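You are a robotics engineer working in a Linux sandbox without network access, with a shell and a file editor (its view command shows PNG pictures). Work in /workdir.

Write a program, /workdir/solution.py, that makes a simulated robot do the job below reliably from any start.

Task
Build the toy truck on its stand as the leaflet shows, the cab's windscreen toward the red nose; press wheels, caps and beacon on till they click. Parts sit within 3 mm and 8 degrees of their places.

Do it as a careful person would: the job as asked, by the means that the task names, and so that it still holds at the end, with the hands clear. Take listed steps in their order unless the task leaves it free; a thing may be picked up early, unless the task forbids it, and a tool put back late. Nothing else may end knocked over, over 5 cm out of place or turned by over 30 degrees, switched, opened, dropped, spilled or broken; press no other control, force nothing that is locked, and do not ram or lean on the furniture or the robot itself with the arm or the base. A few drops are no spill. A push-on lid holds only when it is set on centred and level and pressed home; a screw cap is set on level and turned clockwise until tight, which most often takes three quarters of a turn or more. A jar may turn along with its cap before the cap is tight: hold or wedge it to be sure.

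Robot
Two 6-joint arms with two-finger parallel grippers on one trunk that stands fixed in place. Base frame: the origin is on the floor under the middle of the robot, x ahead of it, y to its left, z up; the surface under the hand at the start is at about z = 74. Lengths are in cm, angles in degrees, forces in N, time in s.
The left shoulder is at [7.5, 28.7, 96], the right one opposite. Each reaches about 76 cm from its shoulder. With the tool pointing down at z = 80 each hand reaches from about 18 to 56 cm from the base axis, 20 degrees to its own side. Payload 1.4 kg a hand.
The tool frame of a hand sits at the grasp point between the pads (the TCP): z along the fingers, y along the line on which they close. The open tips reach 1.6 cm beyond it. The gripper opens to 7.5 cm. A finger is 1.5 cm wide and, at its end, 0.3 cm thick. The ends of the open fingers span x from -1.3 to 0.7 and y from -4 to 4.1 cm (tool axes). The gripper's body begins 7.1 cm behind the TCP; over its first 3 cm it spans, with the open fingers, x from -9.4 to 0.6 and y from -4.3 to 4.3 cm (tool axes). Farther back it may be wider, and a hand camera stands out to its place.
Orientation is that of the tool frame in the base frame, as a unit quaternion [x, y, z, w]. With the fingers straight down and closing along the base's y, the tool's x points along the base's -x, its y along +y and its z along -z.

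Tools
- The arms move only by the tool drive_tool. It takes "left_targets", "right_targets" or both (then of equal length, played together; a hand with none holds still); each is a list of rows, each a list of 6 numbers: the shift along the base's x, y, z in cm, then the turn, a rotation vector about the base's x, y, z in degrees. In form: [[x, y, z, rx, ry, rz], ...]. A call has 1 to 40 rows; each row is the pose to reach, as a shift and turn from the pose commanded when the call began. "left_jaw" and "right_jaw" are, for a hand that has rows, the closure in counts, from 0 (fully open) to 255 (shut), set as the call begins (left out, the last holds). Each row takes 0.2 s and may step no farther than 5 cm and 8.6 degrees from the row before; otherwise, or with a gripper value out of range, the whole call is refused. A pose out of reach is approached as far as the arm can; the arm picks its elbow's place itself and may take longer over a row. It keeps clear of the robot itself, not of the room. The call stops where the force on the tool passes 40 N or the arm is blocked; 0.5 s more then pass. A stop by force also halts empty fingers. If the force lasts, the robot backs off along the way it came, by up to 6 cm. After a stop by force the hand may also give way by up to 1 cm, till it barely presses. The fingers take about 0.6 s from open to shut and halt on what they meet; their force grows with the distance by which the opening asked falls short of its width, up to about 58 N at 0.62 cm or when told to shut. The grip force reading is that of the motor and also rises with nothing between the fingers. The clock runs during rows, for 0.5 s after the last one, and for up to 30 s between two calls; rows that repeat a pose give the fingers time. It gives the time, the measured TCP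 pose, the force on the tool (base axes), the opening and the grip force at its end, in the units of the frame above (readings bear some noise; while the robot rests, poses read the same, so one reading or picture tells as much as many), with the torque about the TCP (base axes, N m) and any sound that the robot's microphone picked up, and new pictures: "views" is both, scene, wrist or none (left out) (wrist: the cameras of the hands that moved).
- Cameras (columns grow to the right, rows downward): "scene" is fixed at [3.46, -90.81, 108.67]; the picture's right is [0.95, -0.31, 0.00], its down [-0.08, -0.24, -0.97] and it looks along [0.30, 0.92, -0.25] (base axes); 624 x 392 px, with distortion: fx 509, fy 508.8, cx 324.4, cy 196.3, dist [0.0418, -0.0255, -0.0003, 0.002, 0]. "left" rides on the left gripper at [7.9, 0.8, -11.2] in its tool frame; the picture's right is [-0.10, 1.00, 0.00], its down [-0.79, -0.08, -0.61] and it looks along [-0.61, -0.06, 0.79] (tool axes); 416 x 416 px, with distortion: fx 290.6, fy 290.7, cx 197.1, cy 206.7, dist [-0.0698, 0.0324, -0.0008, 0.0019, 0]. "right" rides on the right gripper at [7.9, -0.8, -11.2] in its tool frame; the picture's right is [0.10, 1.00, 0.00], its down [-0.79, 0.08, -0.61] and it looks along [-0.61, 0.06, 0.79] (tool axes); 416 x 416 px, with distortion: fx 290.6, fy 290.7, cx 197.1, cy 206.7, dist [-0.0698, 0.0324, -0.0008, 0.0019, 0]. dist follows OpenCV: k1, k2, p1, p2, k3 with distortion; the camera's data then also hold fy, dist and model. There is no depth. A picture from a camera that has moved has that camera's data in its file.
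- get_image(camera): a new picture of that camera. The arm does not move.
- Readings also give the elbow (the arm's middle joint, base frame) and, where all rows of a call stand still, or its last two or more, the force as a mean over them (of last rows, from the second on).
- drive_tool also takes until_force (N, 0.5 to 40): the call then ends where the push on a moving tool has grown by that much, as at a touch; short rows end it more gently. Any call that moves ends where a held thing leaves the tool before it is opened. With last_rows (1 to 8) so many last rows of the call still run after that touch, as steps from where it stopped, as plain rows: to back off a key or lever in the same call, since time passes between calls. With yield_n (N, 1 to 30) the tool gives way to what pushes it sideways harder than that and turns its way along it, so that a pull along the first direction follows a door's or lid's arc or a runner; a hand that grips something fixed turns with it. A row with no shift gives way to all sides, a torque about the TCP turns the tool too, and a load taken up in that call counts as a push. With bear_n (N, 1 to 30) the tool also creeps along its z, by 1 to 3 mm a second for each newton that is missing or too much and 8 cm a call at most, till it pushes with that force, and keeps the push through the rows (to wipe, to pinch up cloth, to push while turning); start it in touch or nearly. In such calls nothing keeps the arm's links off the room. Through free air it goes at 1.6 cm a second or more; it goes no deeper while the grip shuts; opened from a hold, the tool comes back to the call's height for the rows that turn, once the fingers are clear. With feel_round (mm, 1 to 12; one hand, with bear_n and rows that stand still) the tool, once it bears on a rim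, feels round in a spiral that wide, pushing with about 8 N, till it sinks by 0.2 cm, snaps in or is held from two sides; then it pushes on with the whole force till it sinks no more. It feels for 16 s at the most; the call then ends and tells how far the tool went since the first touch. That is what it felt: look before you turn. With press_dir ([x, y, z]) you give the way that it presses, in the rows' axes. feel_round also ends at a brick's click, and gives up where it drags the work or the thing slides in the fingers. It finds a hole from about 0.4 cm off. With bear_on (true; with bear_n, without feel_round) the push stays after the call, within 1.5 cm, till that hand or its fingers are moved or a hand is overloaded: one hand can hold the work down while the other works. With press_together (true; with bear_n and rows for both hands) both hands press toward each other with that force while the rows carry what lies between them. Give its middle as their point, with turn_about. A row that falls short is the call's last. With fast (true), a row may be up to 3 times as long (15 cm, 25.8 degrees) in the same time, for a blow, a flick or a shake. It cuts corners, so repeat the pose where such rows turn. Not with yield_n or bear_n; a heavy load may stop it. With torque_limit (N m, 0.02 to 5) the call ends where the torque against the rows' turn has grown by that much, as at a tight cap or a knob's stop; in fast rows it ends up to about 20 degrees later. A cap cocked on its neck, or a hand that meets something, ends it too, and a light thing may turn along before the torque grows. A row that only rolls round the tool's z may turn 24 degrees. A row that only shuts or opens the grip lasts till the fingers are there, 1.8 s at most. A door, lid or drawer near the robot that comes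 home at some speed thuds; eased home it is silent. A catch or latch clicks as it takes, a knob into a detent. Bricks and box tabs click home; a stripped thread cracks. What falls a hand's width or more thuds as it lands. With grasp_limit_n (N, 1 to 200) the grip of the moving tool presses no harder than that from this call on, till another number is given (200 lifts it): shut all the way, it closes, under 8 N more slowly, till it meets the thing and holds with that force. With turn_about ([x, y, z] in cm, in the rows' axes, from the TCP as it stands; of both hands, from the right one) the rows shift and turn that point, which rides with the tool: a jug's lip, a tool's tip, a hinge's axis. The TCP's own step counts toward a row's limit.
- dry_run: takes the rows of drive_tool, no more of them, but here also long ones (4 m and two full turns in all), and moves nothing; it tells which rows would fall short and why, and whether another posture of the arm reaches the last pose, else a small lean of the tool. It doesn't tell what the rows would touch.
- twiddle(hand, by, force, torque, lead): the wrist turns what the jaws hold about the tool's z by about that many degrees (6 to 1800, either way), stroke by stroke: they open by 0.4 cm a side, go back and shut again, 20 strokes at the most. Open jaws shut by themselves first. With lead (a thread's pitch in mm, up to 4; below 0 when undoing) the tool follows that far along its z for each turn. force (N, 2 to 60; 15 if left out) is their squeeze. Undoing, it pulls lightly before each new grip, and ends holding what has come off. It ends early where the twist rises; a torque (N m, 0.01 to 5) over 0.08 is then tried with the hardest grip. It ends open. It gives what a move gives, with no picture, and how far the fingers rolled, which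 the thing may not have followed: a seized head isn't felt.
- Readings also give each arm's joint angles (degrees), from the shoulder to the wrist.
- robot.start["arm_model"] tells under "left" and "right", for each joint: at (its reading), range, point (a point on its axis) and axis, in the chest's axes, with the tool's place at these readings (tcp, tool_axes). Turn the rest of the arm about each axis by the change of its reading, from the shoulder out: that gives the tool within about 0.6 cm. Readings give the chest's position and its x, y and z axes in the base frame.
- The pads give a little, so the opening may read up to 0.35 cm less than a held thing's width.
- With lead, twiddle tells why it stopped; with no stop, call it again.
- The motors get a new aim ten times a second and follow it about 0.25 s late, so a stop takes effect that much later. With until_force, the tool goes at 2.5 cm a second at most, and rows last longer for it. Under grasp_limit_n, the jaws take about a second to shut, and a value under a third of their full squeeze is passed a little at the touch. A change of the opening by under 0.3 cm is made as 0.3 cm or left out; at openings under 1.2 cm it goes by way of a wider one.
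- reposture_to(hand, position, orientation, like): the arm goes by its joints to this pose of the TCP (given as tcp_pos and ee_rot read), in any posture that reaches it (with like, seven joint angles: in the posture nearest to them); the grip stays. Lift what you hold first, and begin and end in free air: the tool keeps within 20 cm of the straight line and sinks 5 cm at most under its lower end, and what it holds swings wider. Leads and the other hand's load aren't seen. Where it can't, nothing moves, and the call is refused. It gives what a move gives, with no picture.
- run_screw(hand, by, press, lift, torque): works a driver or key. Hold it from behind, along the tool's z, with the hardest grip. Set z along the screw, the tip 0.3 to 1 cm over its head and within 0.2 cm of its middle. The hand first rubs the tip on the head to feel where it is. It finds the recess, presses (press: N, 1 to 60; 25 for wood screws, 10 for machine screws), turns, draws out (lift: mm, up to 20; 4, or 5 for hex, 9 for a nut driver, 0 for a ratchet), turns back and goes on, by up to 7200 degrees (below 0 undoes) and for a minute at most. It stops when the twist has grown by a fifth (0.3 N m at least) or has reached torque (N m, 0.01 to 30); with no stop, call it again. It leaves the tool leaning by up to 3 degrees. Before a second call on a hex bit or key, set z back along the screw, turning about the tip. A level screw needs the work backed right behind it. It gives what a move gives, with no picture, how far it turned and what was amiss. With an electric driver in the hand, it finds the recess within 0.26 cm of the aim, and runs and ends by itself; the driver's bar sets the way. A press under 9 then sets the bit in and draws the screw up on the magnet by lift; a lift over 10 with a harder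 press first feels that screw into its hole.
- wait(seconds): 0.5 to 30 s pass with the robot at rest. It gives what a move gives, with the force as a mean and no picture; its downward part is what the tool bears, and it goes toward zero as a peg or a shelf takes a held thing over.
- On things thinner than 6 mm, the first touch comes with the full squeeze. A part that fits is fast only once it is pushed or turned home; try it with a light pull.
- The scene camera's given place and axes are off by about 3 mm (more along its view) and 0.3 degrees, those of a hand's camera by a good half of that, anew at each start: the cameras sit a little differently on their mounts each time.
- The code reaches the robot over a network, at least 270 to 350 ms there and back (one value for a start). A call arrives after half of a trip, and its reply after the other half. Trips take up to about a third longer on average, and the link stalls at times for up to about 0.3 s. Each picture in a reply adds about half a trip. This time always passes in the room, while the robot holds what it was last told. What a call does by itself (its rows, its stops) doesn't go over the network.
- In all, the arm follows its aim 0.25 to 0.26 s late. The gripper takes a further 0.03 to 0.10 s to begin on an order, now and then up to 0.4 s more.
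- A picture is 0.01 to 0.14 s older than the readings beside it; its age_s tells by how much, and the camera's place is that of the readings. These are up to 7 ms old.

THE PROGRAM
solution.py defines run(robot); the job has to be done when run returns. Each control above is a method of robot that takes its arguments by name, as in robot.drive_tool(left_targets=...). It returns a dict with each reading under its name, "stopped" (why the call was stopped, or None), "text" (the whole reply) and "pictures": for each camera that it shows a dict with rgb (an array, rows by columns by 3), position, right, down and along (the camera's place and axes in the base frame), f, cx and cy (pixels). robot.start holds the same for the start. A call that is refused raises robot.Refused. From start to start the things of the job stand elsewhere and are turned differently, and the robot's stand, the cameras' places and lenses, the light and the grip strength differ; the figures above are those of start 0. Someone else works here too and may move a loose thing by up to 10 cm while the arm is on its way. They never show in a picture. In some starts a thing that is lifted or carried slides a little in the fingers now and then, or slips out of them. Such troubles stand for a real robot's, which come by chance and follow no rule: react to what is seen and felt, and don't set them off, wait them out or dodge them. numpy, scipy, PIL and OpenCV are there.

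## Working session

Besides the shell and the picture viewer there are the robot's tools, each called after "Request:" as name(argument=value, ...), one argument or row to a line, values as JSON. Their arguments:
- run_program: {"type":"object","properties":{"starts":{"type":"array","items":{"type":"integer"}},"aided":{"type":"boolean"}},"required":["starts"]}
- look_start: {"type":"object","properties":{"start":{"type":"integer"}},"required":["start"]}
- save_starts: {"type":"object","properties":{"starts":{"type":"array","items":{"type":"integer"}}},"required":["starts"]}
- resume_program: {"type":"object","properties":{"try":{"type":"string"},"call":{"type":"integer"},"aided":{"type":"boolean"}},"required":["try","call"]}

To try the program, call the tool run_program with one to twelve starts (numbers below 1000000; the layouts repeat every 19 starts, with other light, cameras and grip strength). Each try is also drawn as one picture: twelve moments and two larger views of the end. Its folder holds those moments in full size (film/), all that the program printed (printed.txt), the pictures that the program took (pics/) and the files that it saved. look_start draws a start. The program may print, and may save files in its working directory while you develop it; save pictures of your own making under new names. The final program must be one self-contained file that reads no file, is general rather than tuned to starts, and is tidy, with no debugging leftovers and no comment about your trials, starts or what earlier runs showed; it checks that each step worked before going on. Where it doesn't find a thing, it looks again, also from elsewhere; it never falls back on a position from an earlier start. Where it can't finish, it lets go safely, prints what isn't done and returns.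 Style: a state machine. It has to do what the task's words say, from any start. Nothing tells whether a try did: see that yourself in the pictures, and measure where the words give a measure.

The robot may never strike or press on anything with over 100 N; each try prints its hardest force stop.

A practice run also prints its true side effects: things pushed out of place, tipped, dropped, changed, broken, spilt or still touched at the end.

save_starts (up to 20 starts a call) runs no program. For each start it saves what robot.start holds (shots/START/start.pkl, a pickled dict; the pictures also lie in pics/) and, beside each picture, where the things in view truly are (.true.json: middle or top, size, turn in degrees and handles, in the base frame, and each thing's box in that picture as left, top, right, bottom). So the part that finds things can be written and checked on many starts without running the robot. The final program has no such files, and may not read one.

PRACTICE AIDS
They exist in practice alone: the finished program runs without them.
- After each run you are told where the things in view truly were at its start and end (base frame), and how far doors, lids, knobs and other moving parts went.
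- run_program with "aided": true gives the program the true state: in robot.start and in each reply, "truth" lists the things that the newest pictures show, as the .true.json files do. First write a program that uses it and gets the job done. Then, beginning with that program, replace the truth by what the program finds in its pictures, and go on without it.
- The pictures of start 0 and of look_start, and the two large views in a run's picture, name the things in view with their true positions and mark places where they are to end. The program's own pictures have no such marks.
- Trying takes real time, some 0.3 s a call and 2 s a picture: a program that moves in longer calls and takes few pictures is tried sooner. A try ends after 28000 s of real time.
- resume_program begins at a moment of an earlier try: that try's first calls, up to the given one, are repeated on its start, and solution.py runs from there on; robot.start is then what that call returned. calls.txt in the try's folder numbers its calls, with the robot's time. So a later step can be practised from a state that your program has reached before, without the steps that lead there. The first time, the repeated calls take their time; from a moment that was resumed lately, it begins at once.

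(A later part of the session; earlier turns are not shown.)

```bash
cd /workdir && cat src/i_hand.py
```

```text
# ---------------------------------------------------------------- moving a hand

class Setback(Exception):
    """A step did not work; the job looks again and tries anew."""


def steps_between(start, end, shift, angle):
    """Even steps from one pose to another, none longer than this."""
    change = twist_between(start, end)
    count = int(np.ceil(max(np.linalg.norm(change[:3]) / shift, np.linalg.norm(change[3:]) / angle, 1e-6)))
    return [twisted(start, change * (k + 1) / count) for k in range(count)]


def upward(tool):
    """The way up in the plane of the fingers, along which they pass clear of what lies between them."""
    return unit(EZ - tool[2, 1] * tool[:3, 1])


class Hand:
    """Moves one arm by the corrected kinematics, and takes its pictures into the scene."""

    LAG = np.r_[[0.35] * 3, [1.2 * DEG] * 3]
    FRICTION = np.array([0.04, 0.3, 0.28, 0.28, 0.1, 0.15]) * DEG
    STIFFNESS = np.array([7, 7.5, 6, 0.25, 0.22, 0.18]) / DEG

    def __init__(self, robot, scene, name):
        self.robot, self.scene, self.name, self.side = robot, scene, name, SIDES[name]
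        self.command = read_pose(robot.start, name)
        self.reading, self.view = robot.start, None
        self.load, self.lead, self.clicks = None, np.zeros(6), 0

    def __repr__(self):
        return self.name

    @property
    def joints(self):
        return self.scene.belief.joints[self.name]

    @property
    def tool(self):
        return self.scene.frame(self.name)

    @property
    def opening(self):
        return self.scene.openings[self.name]

    @property
    def grip(self):
        """The held thing's pose in the tool frame."""
        return self.scene.belief.values[self.load]

    def joints_for(self, tools):
        return self.scene.belief.joints_for(self.name, tools)

    def play(self, aims, look=False, opening=None, rest=1, touching=False, **options):
        """Plays poses of the tool, as the motors read them, as rows. Tells whether all were reached."""
        aims = [step for start, end in zip([self.command, *aims], aims) for step in steps_between(start, end, 4.6, 8 * DEG)]
        while True:
            rows = []
            while aims and len(rows) < 36 - rest and (not rows or np.linalg.norm(rows[-1][3:]) < 150):
                aim = aims.pop(0)
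                rows.append(twist_between(self.command, aim) / [1, 1, 1, DEG, DEG, DEG])
            rows = [row.round(3).tolist() for row in rows + rows[-1:] * (0 if aims else rest)]
            arguments = {self.name + '_targets': rows, 'views': 'wrist' if look and not aims else 'none', **options}
            if opening is not None:
                arguments[self.name + '_jaw'] = int(np.clip(round(255 * (1 - opening / 7.6)), 0, 255))
            try:
                self.take(self.robot.drive_tool(**arguments))
            except self.robot.Refused as refusal:
                raise Setback('a move was refused (%s)' % refusal) from refusal
            reached = not self.reading['stopped'] and 'out of reach' not in self.reading['text']
            read = read_pose(self.reading, self.name)
            lag = twist_between(read, aim) * reached
            self.command = twisted(read, lag if touching else np.clip(lag, -self.LAG, self.LAG))
            if not reached or not aims:
                return reached

    def drive(self, path, *arguments, **options):
        """Goes along a path of joint readings."""
        return self.play(arm_chain(self.side, np.array(path))[2], *arguments, **options)

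    def take_slack(self, direction):
        """Sets the lead that the joints need against their friction while the tool goes this way."""
        tool = self.tool
        change = self.joints_for(tool) - self.joints_for(shifted(tool, -0.7 * direction))
        slack = np.clip(np.nan_to_num(change) / 2, -self.FRICTION, self.FRICTION)
        self.lead = twist_between(*arm_chain(self.side, np.array([self.joints, self.joints + slack]))[2])

    def creep(self, path, **options):
        """Goes along a path of joint readings with the lead added, and keeps pushing on what it meets."""
        return self.play([twisted(aim, self.lead) for aim in arm_chain(self.side, path)[2]], touching=True, **options)

    def approach(self, tool, direction, run=0.7, sway=0.0, learn=0.8, **options):
        """Comes to a pose with a run-up, so that friction holds each joint back as it did the last time.

        Of what the tool then misses, the share learn is added to the lead.
        """
        run_up = sway * unit(np.cross(tool[:3, 3] - SHOULDER * [1, self.side, 1], EZ)) - run * direction
        while run > 0.1 and joint_room(self.joints_for(shifted(tool, run_up))) < 0:
            run, run_up = 0.7 * run, 0.7 * run_up
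        path = self.reachable([shifted(tool, share * run_up) for share in (0.6, 0.3, 0)])
        path = np.concatenate([self.line(shifted(tool, run_up)), path])
        if not self.creep(path, **options):
            raise Setback('the %s hand was held up' % self.name)
        miss = twist_between(*arm_chain(self.side, np.array([self.joints, path[-1]]))[2])
        self.lead = np.clip(self.lead + learn * miss, -2 * self.LAG, 2 * self.LAG)
        self.lead[:3] -= max(self.lead[:3] @ direction - 0.4, 0) * direction

    def advance(self, tool, step=0.3, **options):
        """Goes on in the way of the last approach; what it meets is pushed only by the give of the joints."""
        return self.creep(self.line(tool, step), **options)

    def give(self, joints, point, force):
        """How far the joints give when the hand pushes with this force (N) at a point in the tool frame."""
        points, axes, tool = arm_chain(self.side, joints)
        return np.cross(axes, apply(tool, point) - points) @ force / 100 / self.STIFFNESS

    def push(self, tool, point, force):
        """Holds a pose while the force builds up, and then lets the force go again."""
        joints = self.reachable([tool])[0]
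        shares = np.r_[np.linspace(0, 1, 9), 1, 1, np.linspace(1, 0, 6)][:, None]
        self.creep(joints + shares * self.give(joints, point, force))

    def take(self, reading):
        self.reading = reading
        self.clicks += any(sound in str(reading.get('heard')) for sound in ('snap', 'click'))
        self.scene.read(reading)
        if self.name in reading['pictures']:
            self.view = self.scene.observe(self.name, reading['pictures'][self.name])

    def look(self):
        self.view = self.scene.observe(self.name, self.robot.get_image(camera=self.name)['pictures'][self.name])
        return self.view

    def sees(self, thing):
        """Whether the last picture showed the thing where it is believed to be."""
        return thing in self.view.fits and self.view.fits[thing].taken

    def jaws(self, opening, look=False):
        self.play([self.command], look, opening, rest=2, touching=True)

    def shut(self, force=200):
        """Shuts the fingers, with no more than this force (N) till they are next shut."""
        self.play([self.command], opening=0, rest=2, touching=True, grasp_limit_n=force)

    def park(self):
        if np.abs(self.joints - REST_JOINTS).max() > 3 * DEG:
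            self.travel(REST_JOINTS)

    def set_down(self):
        """Lowers the held thing onto what lies under it, and lets go."""
        height = Relief(self.room()).above(apply(self.scene.frame(self.load), self.load.shape.cloud)).min()
        self.advance(shifted(self.tool, -height * EZ), 0.7)
        self.scene.belief.hand_over(self.load, None)
        self.load = None
        self.jaws(min(self.opening + 0.8, OPEN))
        self.rise()

    def room(self, wary=False):
        return Room(self.scene, self.name, wary=wary)

    def route(self, joints, opening=None, room=None):
        load = (self.load.shape, self.grip) if self.load else None
        return (room or self.room()).route(self.joints, joints, max(self.opening, opening or 0), load)

    def hover(self, tool, **options):
        """Goes to, or nearly to, a pose in free air."""
        joints = self.scene.belief.joints_near(self.name, tool)
        if joint_room(joints) < -2 * DEG:
            raise Setback('the %s hand cannot reach that far' % self.name)
        self.travel(joints, **options)

    def travel(self, joints, look=False, opening=None, path=None):
        """Goes to these joint readings by a clear way."""
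        path = self.route(joints, opening) if path is None else path
        if path is None:
            raise Setback('no clear way for the %s hand' % self.name)
        path = np.r_[[self.joints], path]
        if not self.drive(path[1:], look, opening, rest=2 if look else 0):
            if 'left the tool' in str(self.reading['stopped']):
                self.jaws(0)
                raise Setback('the %s slipped out of the fingers' % self.load)
            passed = np.linalg.norm(path - self.joints, axis=1).argmin()
            self.drive(path[max(passed - 1, 0)::-1][:4])
            raise Setback('the %s hand was held up on its way' % self.name)

    def reachable(self, tools):
        path = self.joints_for(np.array(tools))
        if joint_room(path).min() < -2 * DEG:
            raise Setback('the %s hand cannot reach that far' % self.name)
        return path

    def line(self, tool, step=1.5):
        """Joint readings along the straight way to a tool pose, as far as it is within reach."""
        tools = steps_between(self.tool, tool, step, 5 * DEG)
        path = self.joints_for(np.array(tools))
        return np.r_[[self.joints], path[joint_room(path) > -2 * DEG]][-len(tools):]

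    def rise(self, height=3.5, **options):
        """Lifts the hand, as far as it reaches: straight up with a load, else along the fingers."""
        way = EZ if self.load else upward(self.tool)
        tools = [shifted(self.tool, up * way) for up in np.arange(0.35, height + 0.1, 0.7)]
        path = np.r_[self.joints_for(np.array(tools[:2])), [self.scene.belief.joints_near(self.name, tool) for tool in tools[2:]]]
        return self.drive([self.joints, *path[joint_room(path) > -2 * DEG]], **options)

    def viewpoints(self, target, distance, steepness=None, azimuth=None, aside=21 * DEG):
        """Joint readings from which the camera sees a point from about this distance, the best first.

        The sight is wished to fall this steeply and to run along this azimuth.
        """
        mount = self.scene.belief.values[self.name, 'camera']
        sight = np.array([-np.sin(aside), 0, np.cos(aside)])
        yaws, tilts, rolls = (grid.ravel() * DEG for grid in np.meshgrid(np.arange(-180, 180, 15), np.arange(-40, 51, 10),
                                                                        (-25, 0, 25)))
        rotations = axis_turns(2, yaws) @ axis_turns(0, rolls) @ axis_turns(1, -tilts) @ DOWN
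        sights = rotations @ sight
        tools = np.tile(np.eye(4), (len(rotations), 1, 1))
        tools[:, :3, :3], tools[:, :3, 3] = rotations, target - distance * sights - rotations @ mount[:3, 3]
        joints = self.joints_for(tools)
        costs = 0.25 * np.linalg.norm(joints - self.joints, axis=1) + 0.3 * np.abs(rolls)
        if steepness is not None:
            costs += 2 * np.abs(np.arcsin(-sights[:, 2]) - steepness)
        if azimuth is not None:
            costs += np.abs((np.arctan2(sights[:, 1], sights[:, 0]) - azimuth + np.pi) % (2 * np.pi) - np.pi)
        fine = joint_room(joints) > 4 * DEG
        return [(joints[index], tools[index]) for index in np.argsort(costs) if fine[index]]

    def look_at(self, target, distance, steepness=None, azimuth=None, margin=1.4):
        """Takes the camera to a place from which it sees a point, and gives the view, or None."""
        room, tried = self.room(wary=True), 0
        load = (self.load.shape, self.grip) if self.load else None
        for reach in (distance, distance + 4, distance + 9):
            for joints, tool in self.viewpoints(target, reach, steepness, azimuth):
                if room.in_view(tool, target) and room.arm_fits(joints) and room.hand_gap(tool, self.opening, load) > margin:
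                    path, tried = self.route(joints, room=room), tried + 1
                    if path is not None:
                        self.travel(joints, look=True, path=path)
                        return self.view
                    if tried > 5:
                        return None
        return None
```

```bash
cd /workdir && sed -n 1,330p src/k_job.py
```

```text
# ---------------------------------------------------------------- the job

class Job:
    """A state machine: each state is a method that gives the next one, and a setback leads to recover."""

    SURVEY = [(13, -15), (15, 3), (31, 6), (29, -14), (44, -13), (44, 5)]
    SEARCH = [(0, 0), (0, -9), (-7, 3), (7, 3), (-7, -3), (7, -3)]
    PECKS = [(0, 0), (0, 0), (0, -1), (0, 1), (1, 0), (-1, 0)]
    PATIENCE = 12

    def __init__(self, robot):
        self.scene = Scene(robot.start)
        self.hands = {name: Hand(robot, self.scene, name) for name in SIDES}
        self.hand = self.hands['right']
        self.steps, self.tour, self.mishap = [], [], False
        self.failures = self.sweeps = self.clicks = self.follows = self.nudges = 0
        self.seats = self.seat = self.thing = self.move = self.spin = self.tilt = self.first_sight = None
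        for hand in self.hands.values():
            hand.take(robot.start)
            self.scene.check_fingers(hand.view)

    def run(self, state):
        while state:
            try:
                state = state()
            except Exception as setback:  # a computation that fails is met like a step that fails
                print('Setback: %s.' % setback)
                self.failures += 1
                state = self.recover if self.failures < self.PATIENCE + 3 else self.finish

    # ------------------------------------------------------------ helpers

    def use(self, name):
        """Makes one hand the working one and parks the other."""
        for hand in self.hands.values():
            if hand.name != name:
                self.hand = hand
                hand.park()
        self.hand = self.hands[name]
        return self.hand

    def nearer(self, point):
        """The hand to look at a point with: the working one, unless the point is far on the other side."""
        side = self.hand.side * (1 if self.hand.side * point[1] > -8 else -1)
        return self.use('left' if side > 0 else 'right')

    def wanted(self):
        """The kinds of which not all parts are known."""
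        return [kind for kind in LOOSE_KINDS if sum(thing.sure for thing in self.scene.of_kind(kind)) < kind.count]

    def reach(self):
        """How far off the mat parts are looked for."""
        return 9 + 6 * self.sweeps

    def glance(self, point, distance, steepness, azimuth=None, kinds=None, keen=False):
        view = self.hand.look_at(point, distance, steepness * DEG, None if azimuth is None else azimuth * DEG)
        if view:
            self.scene.check_fingers(view)
            if not self.scene.leaflet:
                self.scene.find_leaflet(view)
            self.scene.discover(view, self.wanted() if kinds is None else kinds, self.reach(), keen)
        return view

    def bearing(self, point):
        """The direction, in degrees, from the working arm's shoulder to a point."""
        return np.arctan2(point[1] - self.hand.side * SHOULDER[1], point[0] - SHOULDER[0]) / DEG

    def loose(self):
        return [thing for thing in self.scene.of_kind(self.seats[0].kind) if not thing.fitted]

    def aim(self, frame):
        """The tool's pose at which the held part has this pose; a round one may spin to suit the planned grasp."""
        grip = self.hand.grip
        if self.thing.kind.spun:
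            planned = inverse(self.move.grasp)
            grip = pose(grip[:3, 3], swing(planned[:3, 2], grip[:3, 2]) @ planned[:3, :3])
        return frame @ inverse(grip)

    def before(self, short, offset=0.0):
        """The tool's pose with the held part this far short of its seat."""
        return self.aim(shifted(self.seat.pose(short, self.move.lean) @ self.spin @ self.tilt, offset))

    def ease(self):
        """Where the arm would not reach the seat, lets the part tilt a little about its leading end."""
        seat, self.tilt = self.seat, np.eye(4)
        home = seat.pose(seat.short, self.move.lean) @ self.spin
        back = home[:3, :3].T @ twist_between(self.before(seat.short), self.move.target @ self.move.grasp)[3:]
        end = home[:3, :3].T @ seat.inward * self.thing.shape.half
        for angle in np.arange(1.5, 4.6, 1.5) * DEG:
            tools = np.array([self.before(short) for short in (seat.stroke + 0.3, min(seat.stages))])
            if joint_room(self.hand.joints_for(tools)).min() > -1 * DEG:
                return
            self.tilt = about(end, turn(unit(back), min(angle, np.linalg.norm(back))))

    def slipped_out(self):
        return self.hand.opening < self.move.width - 0.45

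    def watch_load(self):
        """Follows the held part in the last picture, in case it has slid in the fingers."""
        hand = self.hand
        if self.slipped_out():
            raise Setback('the %s slipped out of the fingers' % self.thing)
        fit = hand.view.fits.get(self.thing)
        if fit and fit.expected > 8 and (fit.quality + fit.match < 1.3 or fit.surprise > 12):
            lever = carry(fit.frame[:3, 3] - apply(hand.tool, EZ))
            slide = lever @ spread([0.1, 0.01, 0.4], [1, 10, 1], axes_from(hand.tool[:3, 1], -EZ)) @ lever.T
            if self.scene.relocate(hand.view, self.thing, slide, self.first_sight):
                self.first_sight = hand.view

    def watch_base(self):
        """Makes sure in the last picture that the thing which is to take the part is still in its own seat."""
        base, view = self.seat.base, self.hand.view
        fit = view.fits.get(base.thing)
        if base.kind in (MOTOR, CAB) and fit and fit.expected > 20 and fit.quality < 0.35:
            moved = self.scene.relocate(view, base.thing, spread(0.3, 12))
            if not base.holds(self.scene.frame(base.thing)) or not moved and fit.quality < 0.2:
                base.done = False
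                raise Setback('the %s may have left its place' % base.thing)

    def allow_slip(self):
        self.scene.belief.loosen(self.thing, spread([0.02, 0.002, 0.02], [0.1, 0.7, 0.1]))

    def let_go(self, parent, doubt, frame=None):
        """Opens the fingers and lifts the hand; the part is expected to stay, or to settle in the given pose."""
        hand, belief = self.hand, self.scene.belief
        belief.hand_over(self.thing, parent)
        if frame is not None:
            belief.put(self.thing, inverse(self.scene.frame(parent)) @ frame, np.zeros((6, 6)), parent)
        belief.loosen(self.thing, doubt)
        hand.load = None
        hand.jaws(min(self.move.width + 0.6, OPEN))
        self.lift_off(self.thing)

    def lift_off(self, thing):
        """Lifts the empty hand till it is well above a part, and looks."""
        top = apply(self.scene.frame(thing), thing.shape.corners)[:, 2].max()
        self.hand.rise(max(3.5, top + 2.2 - apply(self.hand.tool, FINGERTIPS)[2]), look=True)

    def vacate(self, seat):
        """Takes a seat to be empty again, and so the seats on its part, but for those whose parts have clicked on."""
        for other in sum(self.steps, []):
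            if other.base is seat and other.thing and not other.clicked:
                self.vacate(other)
        self.scene.belief.hand_over(seat.thing, None)
        if seat.kind is DECK:
            self.scene.lead = self.scene.chassis
        if seat.kind is CAP:
            self.scene.forget(seat.thing)
        seat.thing.fitted = seat.thing.sure = seat.done = False
        seat.thing.astray, seat.thing = True, None

    def verdict(self, seat):
        """Whether the last picture shows a part in its seat; None if it cannot tell. A white cap shows by hiding its post."""
        scene, view, thing = self.scene, self.hand.view, seat.thing
        if seat.kind is CAP:
            bare = scene.shows_post(view, apply(seat.pose(), (0, 0, 0.1)), thing)
            return None if bare is None else not bare
        if thing in view.fits and not seat.kind.spun:
            scene.relocate(view, thing, spread(0.3, 10))
        fit, share = view.fits.get(thing), scene.filling(view, thing, seat.pose())
        if share is not None and share < 0.1 or seat.kind is CAB and scene.check_ends(view, thing):
            return False
        if fit and fit.support > 6 and fit.quality + fit.match > 0.85:
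            return seat.holds(scene.frame(thing))
        if seat.kind is WHEEL and fit and fit.expected > 14 and fit.quality + fit.match < 0.5 and (share or 0) < 0.6:
            return False
        if seat.kind.spun:
            return True if share is not None and share > (0.25 if seat.kind is SPACER else 0.6) else None
        return False if fit and fit.expected > 20 and fit.quality + fit.match < 0.6 else None

    def sits(self, seat):
        """Looks, from more than one side if need be, whether a part is in its seat; None if no picture tells."""
        against = 0
        for azimuth in (None, 50, -50, 0):
            if azimuth is not None or seat.thing is not self.thing:
                point = self.scene.frame(seat.thing)[:3, 3]
                self.nearer(point)
                self.scene.belief.loosen(seat.thing, spread(0.05, 1.5))
                if not self.glance(point, 17, 60, self.bearing(point) + (azimuth or 0), []):
                    continue
            verdict = self.verdict(seat)
            if verdict:
                return True
            against += verdict is not None
            if against > 1:
                break
        return False if against else None

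    def dropped_in(self, seat):
        """Whether a round part that has gone missing has ended in this seat after all."""
        seat.thing = self.scene.add(seat.kind, seat.frame, spread(0.1, 3), seat.base.thing)
        seat.thing.fitted, seat.clicked, seat.presses = True, False, 0
        found = False
        try:
            found = self.sits(seat)
        finally:
            if not found:
                self.scene.remove(seat.thing)
                seat.thing = None
        return found

    # ------------------------------------------------------------ finding things

    def find_chassis(self):
        for name, point in (('right', (45, -3)), ('left', (50, 3)), ('right', (38, -10)), ('left', (40, 8))):
            view = self.use(name).look_at(np.r_[point, CHASSIS_LEVEL], 36, 68 * DEG, 0)
            if view and self.scene.find_chassis(view):
                self.steps = leaflet_steps(self.scene)
                self.tour = list(self.first_tour())
                return self.survey
        return self.finish

    def first_tour(self):
        """Each hand looks at the chassis from several sides, which calibrates it, and then over its half of the table."""
        for name in ('right', 'left'):
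            side = SIDES[name]
            for distance, steepness, azimuth in ((28, 68, -20), (22, 50, -60), (22, 45, 10), (20, 70, -90)):
                yield name, ON_STAND[:3, 3], distance, steepness, side * azimuth, []
            yield name, ON_RESTS[:3, 3], 26, 75, 0
            for along, across in self.SURVEY:
                yield name, (-side * along, across, 0), 27, 72, 0

    def survey(self):
        """Takes the pictures of the first tour, and then looks again for the leaflet's ends and for parts that showed in part."""
        scene = self.scene
        while self.tour:
            name, point, *sight = self.tour.pop(0)
            self.use(name)
            self.glance(apply(scene.frame(scene.mat), point), *sight)
        for azimuth, (name, side) in product((0, 40), SIDES.items()):
            if not scene.leaflet:
                self.use(name)
                self.glance(apply(scene.frame(scene.mat), (-19 * side, 10, 0)), 27, 60, side * azimuth)
        while self.follows < 10:
            self.follows += 1
            hint = scene.take_hint([kind for kind in LOOSE_KINDS if len(scene.of_kind(kind)) < kind.count], self.reach())
            if hint:
                self.nearer(hint[1])
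                self.glance(hint[1], 24, 70, self.bearing(hint[1]))
        return self.choose

    def choose(self):
        """Takes up the first step of the leaflet that is not done."""
        if self.tour:
            return self.survey
        self.seats = next(filter(None, ([seat for seat in step if not seat.done] for step in self.steps)), None)
        if self.failures >= self.PATIENCE:
            return self.finish
        if self.nudges < 5 and self.scene.ridden_up() is not None:
            return self.nudge
        if not self.seats:
            return self.inspect
        for seat in self.seats:
            if seat.thing:
                self.seat, self.thing = seat, None
                return self.check
        kind = self.seats[0].kind
        self.scene.missing = kind if len(self.scene.of_kind(kind)) < kind.count else None
        if self.mishap and self.scene.missing:
            return self.look_over
        if not self.loose():
            return self.search
        self.thing = max(self.loose(), key=Thing.priority)
        return self.study

    def look_over(self):
        """Looks whether a missing part has fallen on the truck, where it would be in the way."""
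        scene, self.mishap = self.scene, False
        for along, azimuth in ((-4, 30), (4, -30), (-4, -30), (4, 30)):
            point = apply(scene.frame(scene.lead), along * EX)
            self.nearer(point)
            view = self.glance(point, 18, 70, self.bearing(point) + azimuth)
            if view and scene.find_on_truck(view, self.seats[0].kind):
                break
        return self.choose

    def search(self):
        """Looks for a missing part: first where there was a sign of one, then all over the table."""
        scene, kind = self.scene, self.seats[0].kind
        hint = scene.take_hint([kind], self.reach())
        if not hint and kind.spun and not self.sweeps and any(self.dropped_in(seat) for seat in self.seats):
            return self.choose
        if hint:
            views = [(hint[1], 24, 0), (hint[1], 19, 60), (hint[1], 19, -60)]
        else:
            offset = np.array(self.SEARCH[self.sweeps % len(self.SEARCH)])
            views = [(apply(scene.frame(scene.mat), (*(offset + (-side * along, across)), 0)), 24, (50, -50, 0)[self.sweeps % 3])
                     for side in (self.hand.side, -self.hand.side) for along, across in [(0, -12), (5, 8)] + self.SURVEY]
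            self.sweeps, self.failures, self.mishap = self.sweeps + 1, self.failures + 2, True
        for point, distance, azimuth in views:
            self.nearer(point)
            self.glance(point, distance, 70, self.bearing(point) + azimuth, [kind], keen=bool(hint))
            if self.loose():
                break
        return self.choose

    def study(self):
        """Looks closely at the part till two pictures agree on it and it is clear which way round it lies."""
        scene, thing = self.scene, self.thing
        self.nearer(scene.frame(thing)[:3, 3])
        agreed = 0
        for azimuth in (-40, 40, -90, 90, 0):
            frame = scene.frame(thing)
            bearing, steepness = self.bearing(frame[:3, 3]) + azimuth, 62
            if thing.kind in HOLLOW and not thing.ends_known and abs(frame[2, 2]) < 0.6 and azimuth:
                along = np.arctan2(frame[1, 2], frame[0, 2]) / DEG
                bearing, steepness = bearing + (along - bearing + 90) % 180 - 90, 45
            view = self.glance(frame[:3, 3], 19, steepness, bearing)
            if thing not in scene.things:
                return self.choose
            if view and scene.review(view, thing):
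                agreed += 1
                if not thing.way_known:
                    scene.check_ends(view, thing)
                if thing.way_known or agreed > 2:
                    thing.sure = True
                    scene.settle(thing)
                    return self.plan
            if thing.misses > 1:
                break
        scene.forget(thing)
        raise Setback('the %s is not to be seen clearly' % thing)

    def plan(self):
        self.move = Planner(self.scene, self.thing, self.seats, self.failures).plan()
        if not self.move:
            self.thing.troubles += 1
            if self.thing.troubles > 1:
                self.scene.forget(self.thing)
```

```bash
cd /workdir && sed -n 331,700p src/k_job.py
```

```text
            raise Setback('no way to take the %s' % self.thing)
        self.seat = self.move.seat
        if self.seat:
            self.spin = inverse(self.seat.pose(self.seat.short, self.move.lean)) @ self.move.target
        return self.pick

    # ------------------------------------------------------------ carrying

    def pick(self):
        scene, thing, move = self.scene, self.thing, self.move
        scene.belief.values[thing] = scene.belief.values[thing] @ inverse(scene.frame(thing)) @ move.source
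        hand = self.use(move.hand)
        up = upward(move.source @ move.grasp)
        hand.hover(shifted(scene.frame(thing) @ move.grasp, 3.5 * up), look=True, opening=move.opening)
        if thing not in scene.things:
            return self.choose
        thing.doubted = thing.misses > 0 and not thing.doubted
        if thing.doubted:
            return self.study
        hand.take_slack(-up)
        hand.approach(shifted(scene.frame(thing) @ move.grasp, 1.3 * up), -up, 2.0, look=True)
        if thing not in scene.things:
            raise Setback('the %s is gone' % thing)
        hand.approach(scene.frame(thing) @ move.grasp, -up, 1.3)
        hand.shut(thing.kind.grip)
        if not -0.45 < hand.opening - move.width < 0.2:
            hand.jaws(move.opening)
            thing.troubles += 1
            scene.belief.loosen(thing, spread(0.5, 15))
            raise Setback('the fingers missed the %s' % thing)
        scene.grasp(hand.name, thing, move.grasp[:3, 1])
        hand.load, thing.astray = thing, False
        thing.carries += 1
        self.failures += thing.carries > 4
        self.first_sight = hand.look()
        hand.rise(look=True)
        self.watch_load()
        return self.bring if move.seat else self.put_down

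    def put_down(self):
        """Sets the part down on the mat, to take it again in a better way."""
        hand, target = self.hand, self.move.target
        self.allow_slip()
        hand.hover(self.aim(shifted(target, 2 * EZ)), look=True)
        self.watch_load()
        hand.take_slack(-EZ)
        hand.advance(self.aim(target), 0.5)
        self.let_go(None, spread(0.2, 10))
        return self.study if self.thing in self.scene.things and not self.move.seat else self.choose

    def bring(self):
        """Carries the part to a point above the mouth of its seat."""
        hand, seat = self.hand, self.seat
        self.tilt = np.eye(4)
        self.allow_slip()
        hand.hover(shifted(self.before(seat.stroke + 1.0), seat.lift * EZ), look=True)
        self.watch_load()
        self.watch_base()
        if self.scene.check_ends(hand.view, self.thing):
            half_turn = HALF_TURNS[seat.kind]
            self.move.source, self.move.grasp = self.move.source @ half_turn, half_turn @ self.move.grasp
            raise Setback('the %s is the wrong way round' % self.thing)
        hand.take_slack(seat.inward)
        return self.insert

    def line_up(self, offset):
        """Brings the part up to the mouth, again and again, till the pictures show it in line."""
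        hand, seat, shape = self.hand, self.seat, self.thing.shape
        unplaced = held_up = 0
        for attempt in range(12):
            self.ease()
            hand.approach(self.before(seat.stroke + 0.3, offset), seat.inward, sway=0.2, learn=max(0.8 / (1 + attempt / 2), 0.35),
                          look=True)
            self.watch_load()
            self.watch_base()
            error = twist_between(hand.tool, self.before(seat.stroke + 0.3, offset))
            points = apply(self.scene.frame(self.thing), -shape.half[2:, None] * EZ if self.thing.kind.spun else shape.corners)
            misses = np.cross(error[:3] + np.cross(error[3:], points - hand.tool[:3, 3]), seat.inward)
            placed = hand.view.anchored or hand.sees(self.scene.lead)
            if placed and np.linalg.norm(misses, axis=1).max() < 0.04 + 0.004 * shape.radius + 0.012 * min(attempt, 7):
                return
            unplaced += not placed
            held_up = held_up + 1 if error[:3] @ seat.inward > 0.25 else 0
            if unplaced > 1 or held_up > 2:
                break
        raise Setback('the %s does not line up with its place' % self.thing)

    def slides_in(self, offset):
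        """Pushes the part in by stages, so lightly that it stops at what it meets. Tells whether it went all the way."""
        hand, seat, scene = self.hand, self.seat, self.scene
        planned = seat.pose(0, self.move.lean)[:3, 3]
        for stage, limit in seat.stages.items():
            self.allow_touch()
            hand.advance(self.before(stage, offset), look=True)
            place, home = scene.frame(self.thing)[:3, 3], seat.pose(0, self.move.lean)[:3, 3]
            left = max((planned - place) @ seat.inward, (home - place) @ seat.inward)
            aside = np.linalg.norm(np.cross(place - home, seat.inward))
            if left > limit or aside > 0.4 or self.slipped_out():
                return False
        return True

    def allow_touch(self):
        """Allows for the light things of the truck to give way to a touch."""
        self.scene.jostle(0.5)
        if self.seat.kind is WHEEL:
            self.scene.belief.loosen(self.seat.base.thing, spread([0.03, 0.07, 0.02], [2.5, 0.2, 0.7]))

    def insert(self):
        """Lines the part up and slides it in; where it is held up, it backs off and tries a little aside."""
        hand, seat = self.hand, self.seat
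        self.clicks = hand.clicks
        for peck in self.PECKS:
            offset = self.scene.frame(seat.base.thing)[:3, :2] @ peck * 0.08
            self.line_up(offset)
            if self.slides_in(offset):
                if seat.kind in (CAP, BEACON):
                    self.push_home(self.before(0.1, offset), hand.grip[:3, 3])
                    if hand.clicks == self.clicks and self.failures < 2:
                        raise Setback('the %s did not click' % self.thing)
                return self.release
            hand.advance(self.before(seat.stroke + 0.6, offset), 0.5)
            self.allow_touch()
            self.allow_slip()
        raise Setback('the %s does not go in' % self.thing)

    def release(self):
        seat, thing = self.seat, self.thing
        seat.thing, thing.fitted = thing, True
        seat.clicked, seat.presses = self.hand.clicks > self.clicks, 0
        self.allow_touch()
        short = seat.short if seat.push_fit and not seat.clicked else 0
        self.let_go(seat.base.thing, spread(0.04, 1) if seat.clicked else spread(0.1, 3), seat.pose(short) @ self.spin)
        return self.check

    def check(self):
        """Makes sure by sight that the part sits in its seat; a push fit has to have clicked, or be seen to be home."""
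        seat = self.seat
        sits, unheard = self.sits(seat), seat.push_fit and not seat.clicked
        home = sits and seat.left(self.scene.frame(seat.thing)) < 0.1
        if sits is False or unheard and not home and seat.presses > (3 if sits else 1):
            if seat.clicked and seat.base.base and self.sits(seat.base) is False:
                seat = seat.base
            self.vacate(seat)
            raise Setback('the %s does not sit in its place' % seat.kind)
        self.thing = seat.thing
        self.watch_base()
        if unheard and (seat.presses < 2 or not home):
            return self.squeeze if seat.kind is WHEEL else self.press
        if seat.kind is DECK:
            self.scene.lead = seat.thing
        if seat.kind is CAB:
            self.scene.belief.put(seat.thing, seat.frame, spread([0.06, 0.06, 0.02], [0.3, 0.3, 1.5]), seat.base.thing)
        seat.done, self.failures, self.sweeps, self.mishap = True, 0, 0, False
        return self.choose

    # ------------------------------------------------------------ pressing home

    def come_down(self, poses, opening, base, without=()):
        """Brings a hand to just above the best of these poses on a base, and gives that pose as the last picture has it."""
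        scene = self.scene
        name, tool = best_pose(scene, poses, opening, without, self.hand.name, min(0.08 * self.failures, 0.3))
        local, up = inverse(scene.frame(base)) @ tool, upward(tool) if opening else EZ
        hand = self.use(name)
        hand.hover(shifted(tool, 3 * up), look=True, opening=opening)
        if base is not scene.stand:
            self.watch_base()
        hand.take_slack(-up)
        hand.approach(shifted(scene.frame(base) @ local, 1.2 * up), -up, 1.8, look=True)
        return scene.frame(base) @ local

    def squeeze(self):
        """Presses a wheel onto its axle between the fingers, so that nothing pushes on the truck."""
        seat = self.seat
        tool = self.come_down(squeezing_poses(seat), 5.2, seat.base.thing, [seat.thing, seat.base.thing])
        hand = self.hand
        hand.approach(tool, -upward(tool), 1.2)
        self.clicks = hand.clicks
        hand.shut()
        missing = hand.opening < 3.5
        hand.jaws(5.0)
        if missing:
            self.vacate(seat)
            raise Setback('the wheel is not on its axle')
        return self.pressed()

    def press(self):
        """Presses a cap or the beacon down with the shut fingertips."""
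        tool = self.come_down(pressing_poses(self.seat), 0, self.seat.base.thing, [self.seat.thing])
        hand = self.hand
        hand.approach(shifted(tool, 0.4 * EZ), -EZ, 0.8)
        self.clicks = hand.clicks
        hand.advance(tool)
        self.push_home(shifted(tool, -0.1 * EZ), FINGERTIPS)
        return self.pressed()

    def push_home(self, tool, point):
        """Pushes down at a point of the hand, and then harder, till there is a click."""
        for force in (18, 28):
            if self.hand.clicks == self.clicks:
                self.hand.push(tool, point, -force * EZ)

    def pressed(self):
        seat, clicked = self.seat, self.hand.clicks > self.clicks
        seat.clicked, seat.presses = clicked, seat.presses + 1
        self.allow_touch()
        if clicked:
            self.scene.belief.put(seat.thing, seat.frame, spread(0.04, 1), seat.base.thing)
        self.lift_off(seat.thing)
        if not clicked:
            raise Setback('the %s did not click' % self.thing)
        return self.check

    # ------------------------------------------------------------ setbacks and the end

    def recover(self):
        """Backs off, and gets the hand empty: a held part goes back to where it was taken."""
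        hand, scene = self.hand, self.scene
        self.mishap = self.mishap or bool(scene.lead) and np.linalg.norm(hand.tool[:2, 3] - scene.frame(scene.lead)[:2, 3]) < 16
        if hand.load and self.slipped_out():
            scene.forget(hand.load)
            hand.load = None
        if hand.tool[2, 3] < CRUISE + 4:
            hand.rise(2.8)
        if not hand.load:
            return self.choose if self.steps else self.find_chassis
        self.thing.troubles += 1
        self.move.target = shifted(self.move.source, 0.1 * EZ)
        return self.put_down

    def nudge(self):
        """Pushes the truck, where it has ridden up on a block of its stand, back till it drops between the blocks."""
        scene, edge, self.nudges = self.scene, self.scene.ridden_up(), self.nudges + 1
        tool = self.come_down(nudging_poses(scene, edge), 0, scene.stand)
        hand, inward = self.hand, -scene.frame(scene.stand)[:3, :3] @ unit(edge)
        hand.approach(tool, -EZ, 1.2)
        hand.take_slack(inward)
        hand.advance(shifted(tool, 1.2 * inward), 0.2)
        hand.push(shifted(tool, 1.2 * inward), FINGERTIPS, (1.5 + 0.5 * self.nudges) * inward)
        hand.advance(tool, 0.5)
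        scene.belief.loosen(scene.chassis, spread([0.25, 0.25, 0.15], [2, 1, 2]))
        hand.rise(look=True)
        middle = scene.frame(scene.stand)[:3, 3]
        for azimuth in (-40, 40):
            self.glance(middle, 22, 55, self.bearing(middle) + azimuth, [])
        return self.choose

    def inspect(self):
        """Looks once more at the parts that merely rest in their places, which later work may have shifted."""
        self.thing = None
        for seat in sum(self.steps, []):
            if seat.kind in (BATTERY, CAB) and self.sits(seat) is False:
                self.vacate(seat)
                raise Setback('the %s has left its place' % seat.kind)
        return self.finish

    def finish(self):
        """Takes the hands away, and tells what is not done."""
        for step in self.steps:
            if not all(seat.done for seat in step):
                print('Not done: %d of %d, %s.' % (sum(not seat.done for seat in step), len(step), step[0].kind))
        if not self.steps:
            print('Not done: the chassis was not found.')
        for hand in sorted(self.hands.values(), key=lambda hand: hand is not self.hand):
            with suppress(Exception):
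                if hand.load:
                    hand.set_down()
            for _ in range(3):
                with suppress(Exception):
                    hand.park()
                    break
                with suppress(Exception):
                    hand.rise()
        return None
```

```bash
cd /workdir && cat ck.py | head -40 && cat rec.py && ls runs | tail -50
```

```text
from replay import *
import re
exec(open('/workdir/rec.py').read())
def note(*a): print(*a)
ROBOT[0]=type('R',(),{'n':0})()
def ck(run,n): return restore('/workdir/runs/'+run,n,None)
_LOGS={}
def getview(run,n,hand=None):
    d='runs/'+run
    if d not in _LOGS: _LOGS[d]=records(d+'/log.pkl'),records(d+'/seen.pkl'),int(open(d+'/first.txt').read()) if os.path.exists(d+'/first.txt') else 0
    log,seen,first=_LOGS[d]
    while not log[n-first][2]['pictures']: n+=1
    pics=log[n-first][2]['pictures']; h=hand or list(pics)[0]; p=dict(pics[h]); p['rgb']=cv2.imdecode(p['rgb'],1)
    s=[s for s in seen if s[0]==n and s[1]==h][-1]; L=Lens(p); L.casts=list(s[3]); v=View(L,p,s[2]); v.hand=h; v.n=n
    v.tool=s[4]; v.opening=s[5]; v.things=[(KINDS[k],f) for k,f,_ in s[6]]; v.reading=log[n-first][2]
    return v
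def held(v,kind): return min((t for t in v.things if t[0] is kind),key=lambda t:np.linalg.norm(t[1][:3,3]-v.tool[:3,3]))
def blk(v,t): return [(k.shape,f) for k,f in v.things if f is not t[1]]+[(finger_shape(round(v.opening,1)),v.tool)]
import pickle, time, traceback, os, sys, types, re
np.set_printoptions(precision=2,suppress=True,linewidth=220)
cv2.setNumThreads(1)
START=int(re.findall(r'start(\d+)',os.getcwd())[0]) if 'start' in os.getcwd() else -1
class Limit(BaseException): pass
class Rec:
    def __init__(s,robot):
        s.robot=robot; s.start=robot.start; s.Refused=robot.Refused; s.log=[]; s.t0=time.time(); s.inside=0; s.n=0; s.keep('start',{},robot.start)
    def keep(s,n,kw,r):
        r=dict(r); r['pictures']={k:dict(p,rgb=cv2.imencode('.png',p['rgb'],[cv2.IMWRITE_PNG_COMPRESSION,1])[1]) for k,p in r.get('pictures',{}).items() if k!='scene'}
        s.last=r
        with open('log.pkl','ab') as f: pickle.dump((n,kw,r),f)
    def __getattr__(s,name):
        if name.startswith('__'): raise AttributeError(name)
        def call(**kw):
            if s.n>=s.limit or os.path.exists('/workdir/STOP'): raise Limit('dev limit')
            t=time.time(); r=getattr(s.robot,name)(**kw); s.inside+=time.time()-t; s.n+=1; s.keep(name,kw,r)
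            note('  #%d %s stop=%s'%(s.n,name,r.get('stopped'))) if r.get('stopped') else None
            return r
        return call
KINDS={k.name:k for k in [CHASSIS,STAND,MAT,LEAFLET]+LOOSE_KINDS}
class Pk(pickle.Pickler):
    def persistent_id(s,o):
        if isinstance(o,Kind): return ('kind',o.name)
        if isinstance(o,Shape):
            for k in KINDS.values():
                if k.shape is o: return ('shape',k.name)
        if isinstance(o,Rec): return ('robot',0)
        if isinstance(o,(View,Patch,Edges)): return ('none',0)
        if isinstance(o,type) and globals().get(o.__name__) is o and o.__module__==Job.__module__: return ('class',o.__name__)
        if isinstance(o,dict) and 'pictures' in o: return ('dict',{k:v for k,v in o.items() if k!='pictures'})
class Up(pickle.Unpickler):
    def persistent_load(s,p):
        return {'kind':lambda:KINDS[p[1]],'shape':lambda:KINDS[p[1]].shape,'robot':lambda:s.robot,'none':lambda:None,'class':lambda:globals()[p[1]],'dict':lambda:p[1]}[p[0]]()
def note(*a):
    with open('notes.txt','a') as f: print(*a,file=f)
def checkpoint(job,robot,state):
    os.makedirs('ck',exist_ok=True)
    for l in job.scene.lenses.values(): l.__dict__.setdefault('x',0)
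    maps={h:(l.__dict__.pop('maps'),l.__dict__.pop('inside')) for h,l in job.scene.lenses.items()}
    with open('ck/%d.pkl'%robot.n,'wb') as f: Pk(f).dump((job,state))
    for h,l in job.scene.lenses.items(): l.maps,l.inside=maps[h]
    if not os.path.exists('ck/maps.pkl'): pickle.dump(maps,open('ck/maps.pkl','wb'))
Thing.doubted=Thing.astray=False; Job.mishap=False; Job.nudges=0; Scene.missing=None
def restore(folder,n,robot):
    u=Up(open('%s/ck/%d.pkl'%(folder,n),'rb')); u.robot=robot; job,state=u.load(); maps=pickle.load(open(folder+'/ck/maps.pkl','rb'))
    for h,l in job.scene.lenses.items(): l.maps,l.inside=maps[h]
    if robot: robot.n=n; open('first.txt','w').write(str(n))
    return job,state
def brief(v): return ' '.join('%s:%.0f,%.0f/%d/%.0f%s'%(str(k)[:3],100*x.quality,100*x.match,x.support,x.surprise,'' if x.taken else '!') for k,x in v.fits.items() if x.expected>8 and k.kind not in (MAT,LEAFLET))
ROBOT=[None]
_observe=Scene.observe
def _obs(self,hand,picture,*a):
    v=_observe(self,hand,picture,*a); n=ROBOT[0].n; note("  #%d %s %s%s"%(n,hand[0],"" if v.anchored else "NOGRID ",brief(v)))
    with open('seen.pkl','ab') as f: pickle.dump((n,hand,v.camera,self.lenses[hand].casts[-15:],self.frame(hand),self.openings[hand],[(t.kind.name,self.frame(t),t in v.fits and v.fits[t].taken) for t in self.things]),f)
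    return v
Scene.observe=_obs
def extra(r): return ' | '.join(l for l in r['text'].split('\n') if not re.match(r'(left|right|chest|clock|head|stops so|taken)',l) or 'out of reach' in l)[:200]
NAMES={'drive motor':'motor','bottle cap wheel':'wheel','spacer':'spacer','post cap':'cap','truck cab':'cab','battery pack':'battery','truck deck':'deck','beacon':'beacon'}
def true_err(job,t):
    tr=ROBOT[0].last.get('truth') or []; tr=tr.get('things',[]) if isinstance(tr,dict) else tr
    c=apply(job.scene.frame(t),t.shape.middle); d=[np.array(x['centre'])-c for x in tr if NAMES.get(x['name'])==t.kind.name]
    return min(d,key=np.linalg.norm) if d else None
def offs(job):
    if not job.thing or not job.seat or job.spin is None or job.thing not in job.scene.things: return ''
    seat=job.seat; F=job.scene.frame(job.thing); S=seat.pose()@job.spin; B=job.scene.frame(seat.base.thing)[:3,:3]
    tw=twist_between(S,F); r=job.hand.reading; h=job.hand.name
    ang=angle_between(F[:3,2],S[:3,2])/DEG if job.thing.kind.spun else B.T@tw[3:]/DEG
    return '#%d off %s ang %s F %s w %.2f %s'%(ROBOT[0].n,B.T@tw[:3],np.round(ang,1),(B.T@np.array(r[h+'_ft_force'])).round(0),r[h+'_grip_width'],extra(r))
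STATES='nudge survey choose look_over search study plan pick put_down bring insert release check squeeze press recover inspect finish'.split()
def wrap(name):
    f=getattr(Job,name)
    def g(self):
        if name not in ('choose','plan','release'): checkpoint(self,ROBOT[0],name)
        note('%s @%d %s %s'%(name,ROBOT[0].n,self.thing,self.hand))
        if name=='release': note('  I in',offs(self))
        try: r=f(self)
        except Setback as e: note('  SETBACK @%d %s: %s'%(ROBOT[0].n,name,e)); raise
        except Exception as e: note('  SETBACK CRASH @%d %s: %s'%(ROBOT[0].n,name,traceback.format_exc())); print('CRASH',traceback.format_exc()[-300:]); raise
        if name=='plan' and self.move and r==self.pick:
            m=self.move; note('  move',self.thing,m.hand,'w',m.width,'cost %.1f'%m.cost,'z',(m.source@m.grasp)[:3,2],(m.target@m.grasp)[:3,2],'from',m.source[:3,3].round(1),'to',m.target[:3,3].round(1),'seat' if m.seat else 'rest')
        if name=='survey' and getattr(ROBOT[0],'survey_only',0): report(self); return None
        if name=='check': note('  I sits',self.thing,offs(self))
        return r
    g.__name__=name; setattr(Job,name,g)
def after(cls,name,fn):
    f=getattr(cls,name)
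    def g(self,*a,**k):
        r=f(self,*a,**k)
        try: fn(self,r,*a)
        except Exception as e: note('  LOGERR',name,e)
        return r
    setattr(cls,name,g)
JOB=[None]
def report(job):
    checkpoint(job,ROBOT[0],'choose')
    print('count',' '.join('%s%d'%(k.name[:3],len(job.scene.of_kind(k))) for k in LOOSE_KINDS if len(job.scene.of_kind(k))!=k.count),'leaflet',bool(job.scene.leaflet))
after(Job,'line_up',lambda s,r,o:note('  I mouth',s.thing,offs(s)))
after(Hand,'advance',lambda s,r,*a:note('  I   adv',offs(JOB[0])) if s.load and JOB[0].seat and JOB[0].spin is not None else None)
after(Hand,'push',lambda s,r,*a:note('  I push #%d'%ROBOT[0].n,r,a[2],s.tool[:3,3]-a[0][:3,3],extra(s.reading)))
after(Hand,'shut',lambda s,r,*a:note('  I jaws #%d'%ROBOT[0].n,s.opening,s.reading[s.name+'_finger_force'],extra(s.reading)))
after(Job,'verdict',lambda s,r,seat:note('  I verdict #%d'%ROBOT[0].n,seat.kind,r,s.scene.filling(s.hand.view,seat.thing,seat.pose())))
after(Scene,'relocate',lambda s,r,v,t,*d:r and note('  relocate #%d'%ROBOT[0].n,t,brief(v)))
def start_job(robot,resume=None,limit=1500,prepare=None,survey_only=0):
    r=Rec(robot); r.survey_only=survey_only; ROBOT[0]=r; r.limit=limit
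    for s in STATES: wrap(s)
    try:
        if resume: job,state=restore('/workdir/runs/'+resume[0],resume[1],r); state=resume[2] if len(resume)>2 else state
        else: job,state=Job(r),'find_chassis'
        JOB[0]=job
        if prepare: prepare(job)
        job.run(getattr(job,state))
    except (Exception,Limit): print(traceback.format_exc()[-400:]); note(traceback.format_exc())
    print('calls',r.n,'real %.0f cpu %.0f'%(time.time()-r.t0,time.process_time()))
021_start21
021_start23
021_start25
021_start26
021_start27
021_start28
021_start29
021_start34
021_start35
021_start36
022_start28
023_start22
023_start24
023_start30
023_start31
023_start32
023_start33
023_start37
023_start44
023_start47
023_start54
023_start55
023_start66
024_start33
025_start38
025_start39
025_start40
025_start41
025_start42
025_start43
025_start45
025_start46
025_start49
025_start52
025_start56
025_start85
026_start43
027_start43
028_start104
028_start62
028_start63
028_start67
028_start68
028_start69
028_start70
028_start71
028_start72
028_start73
028_start74
028_start75
```

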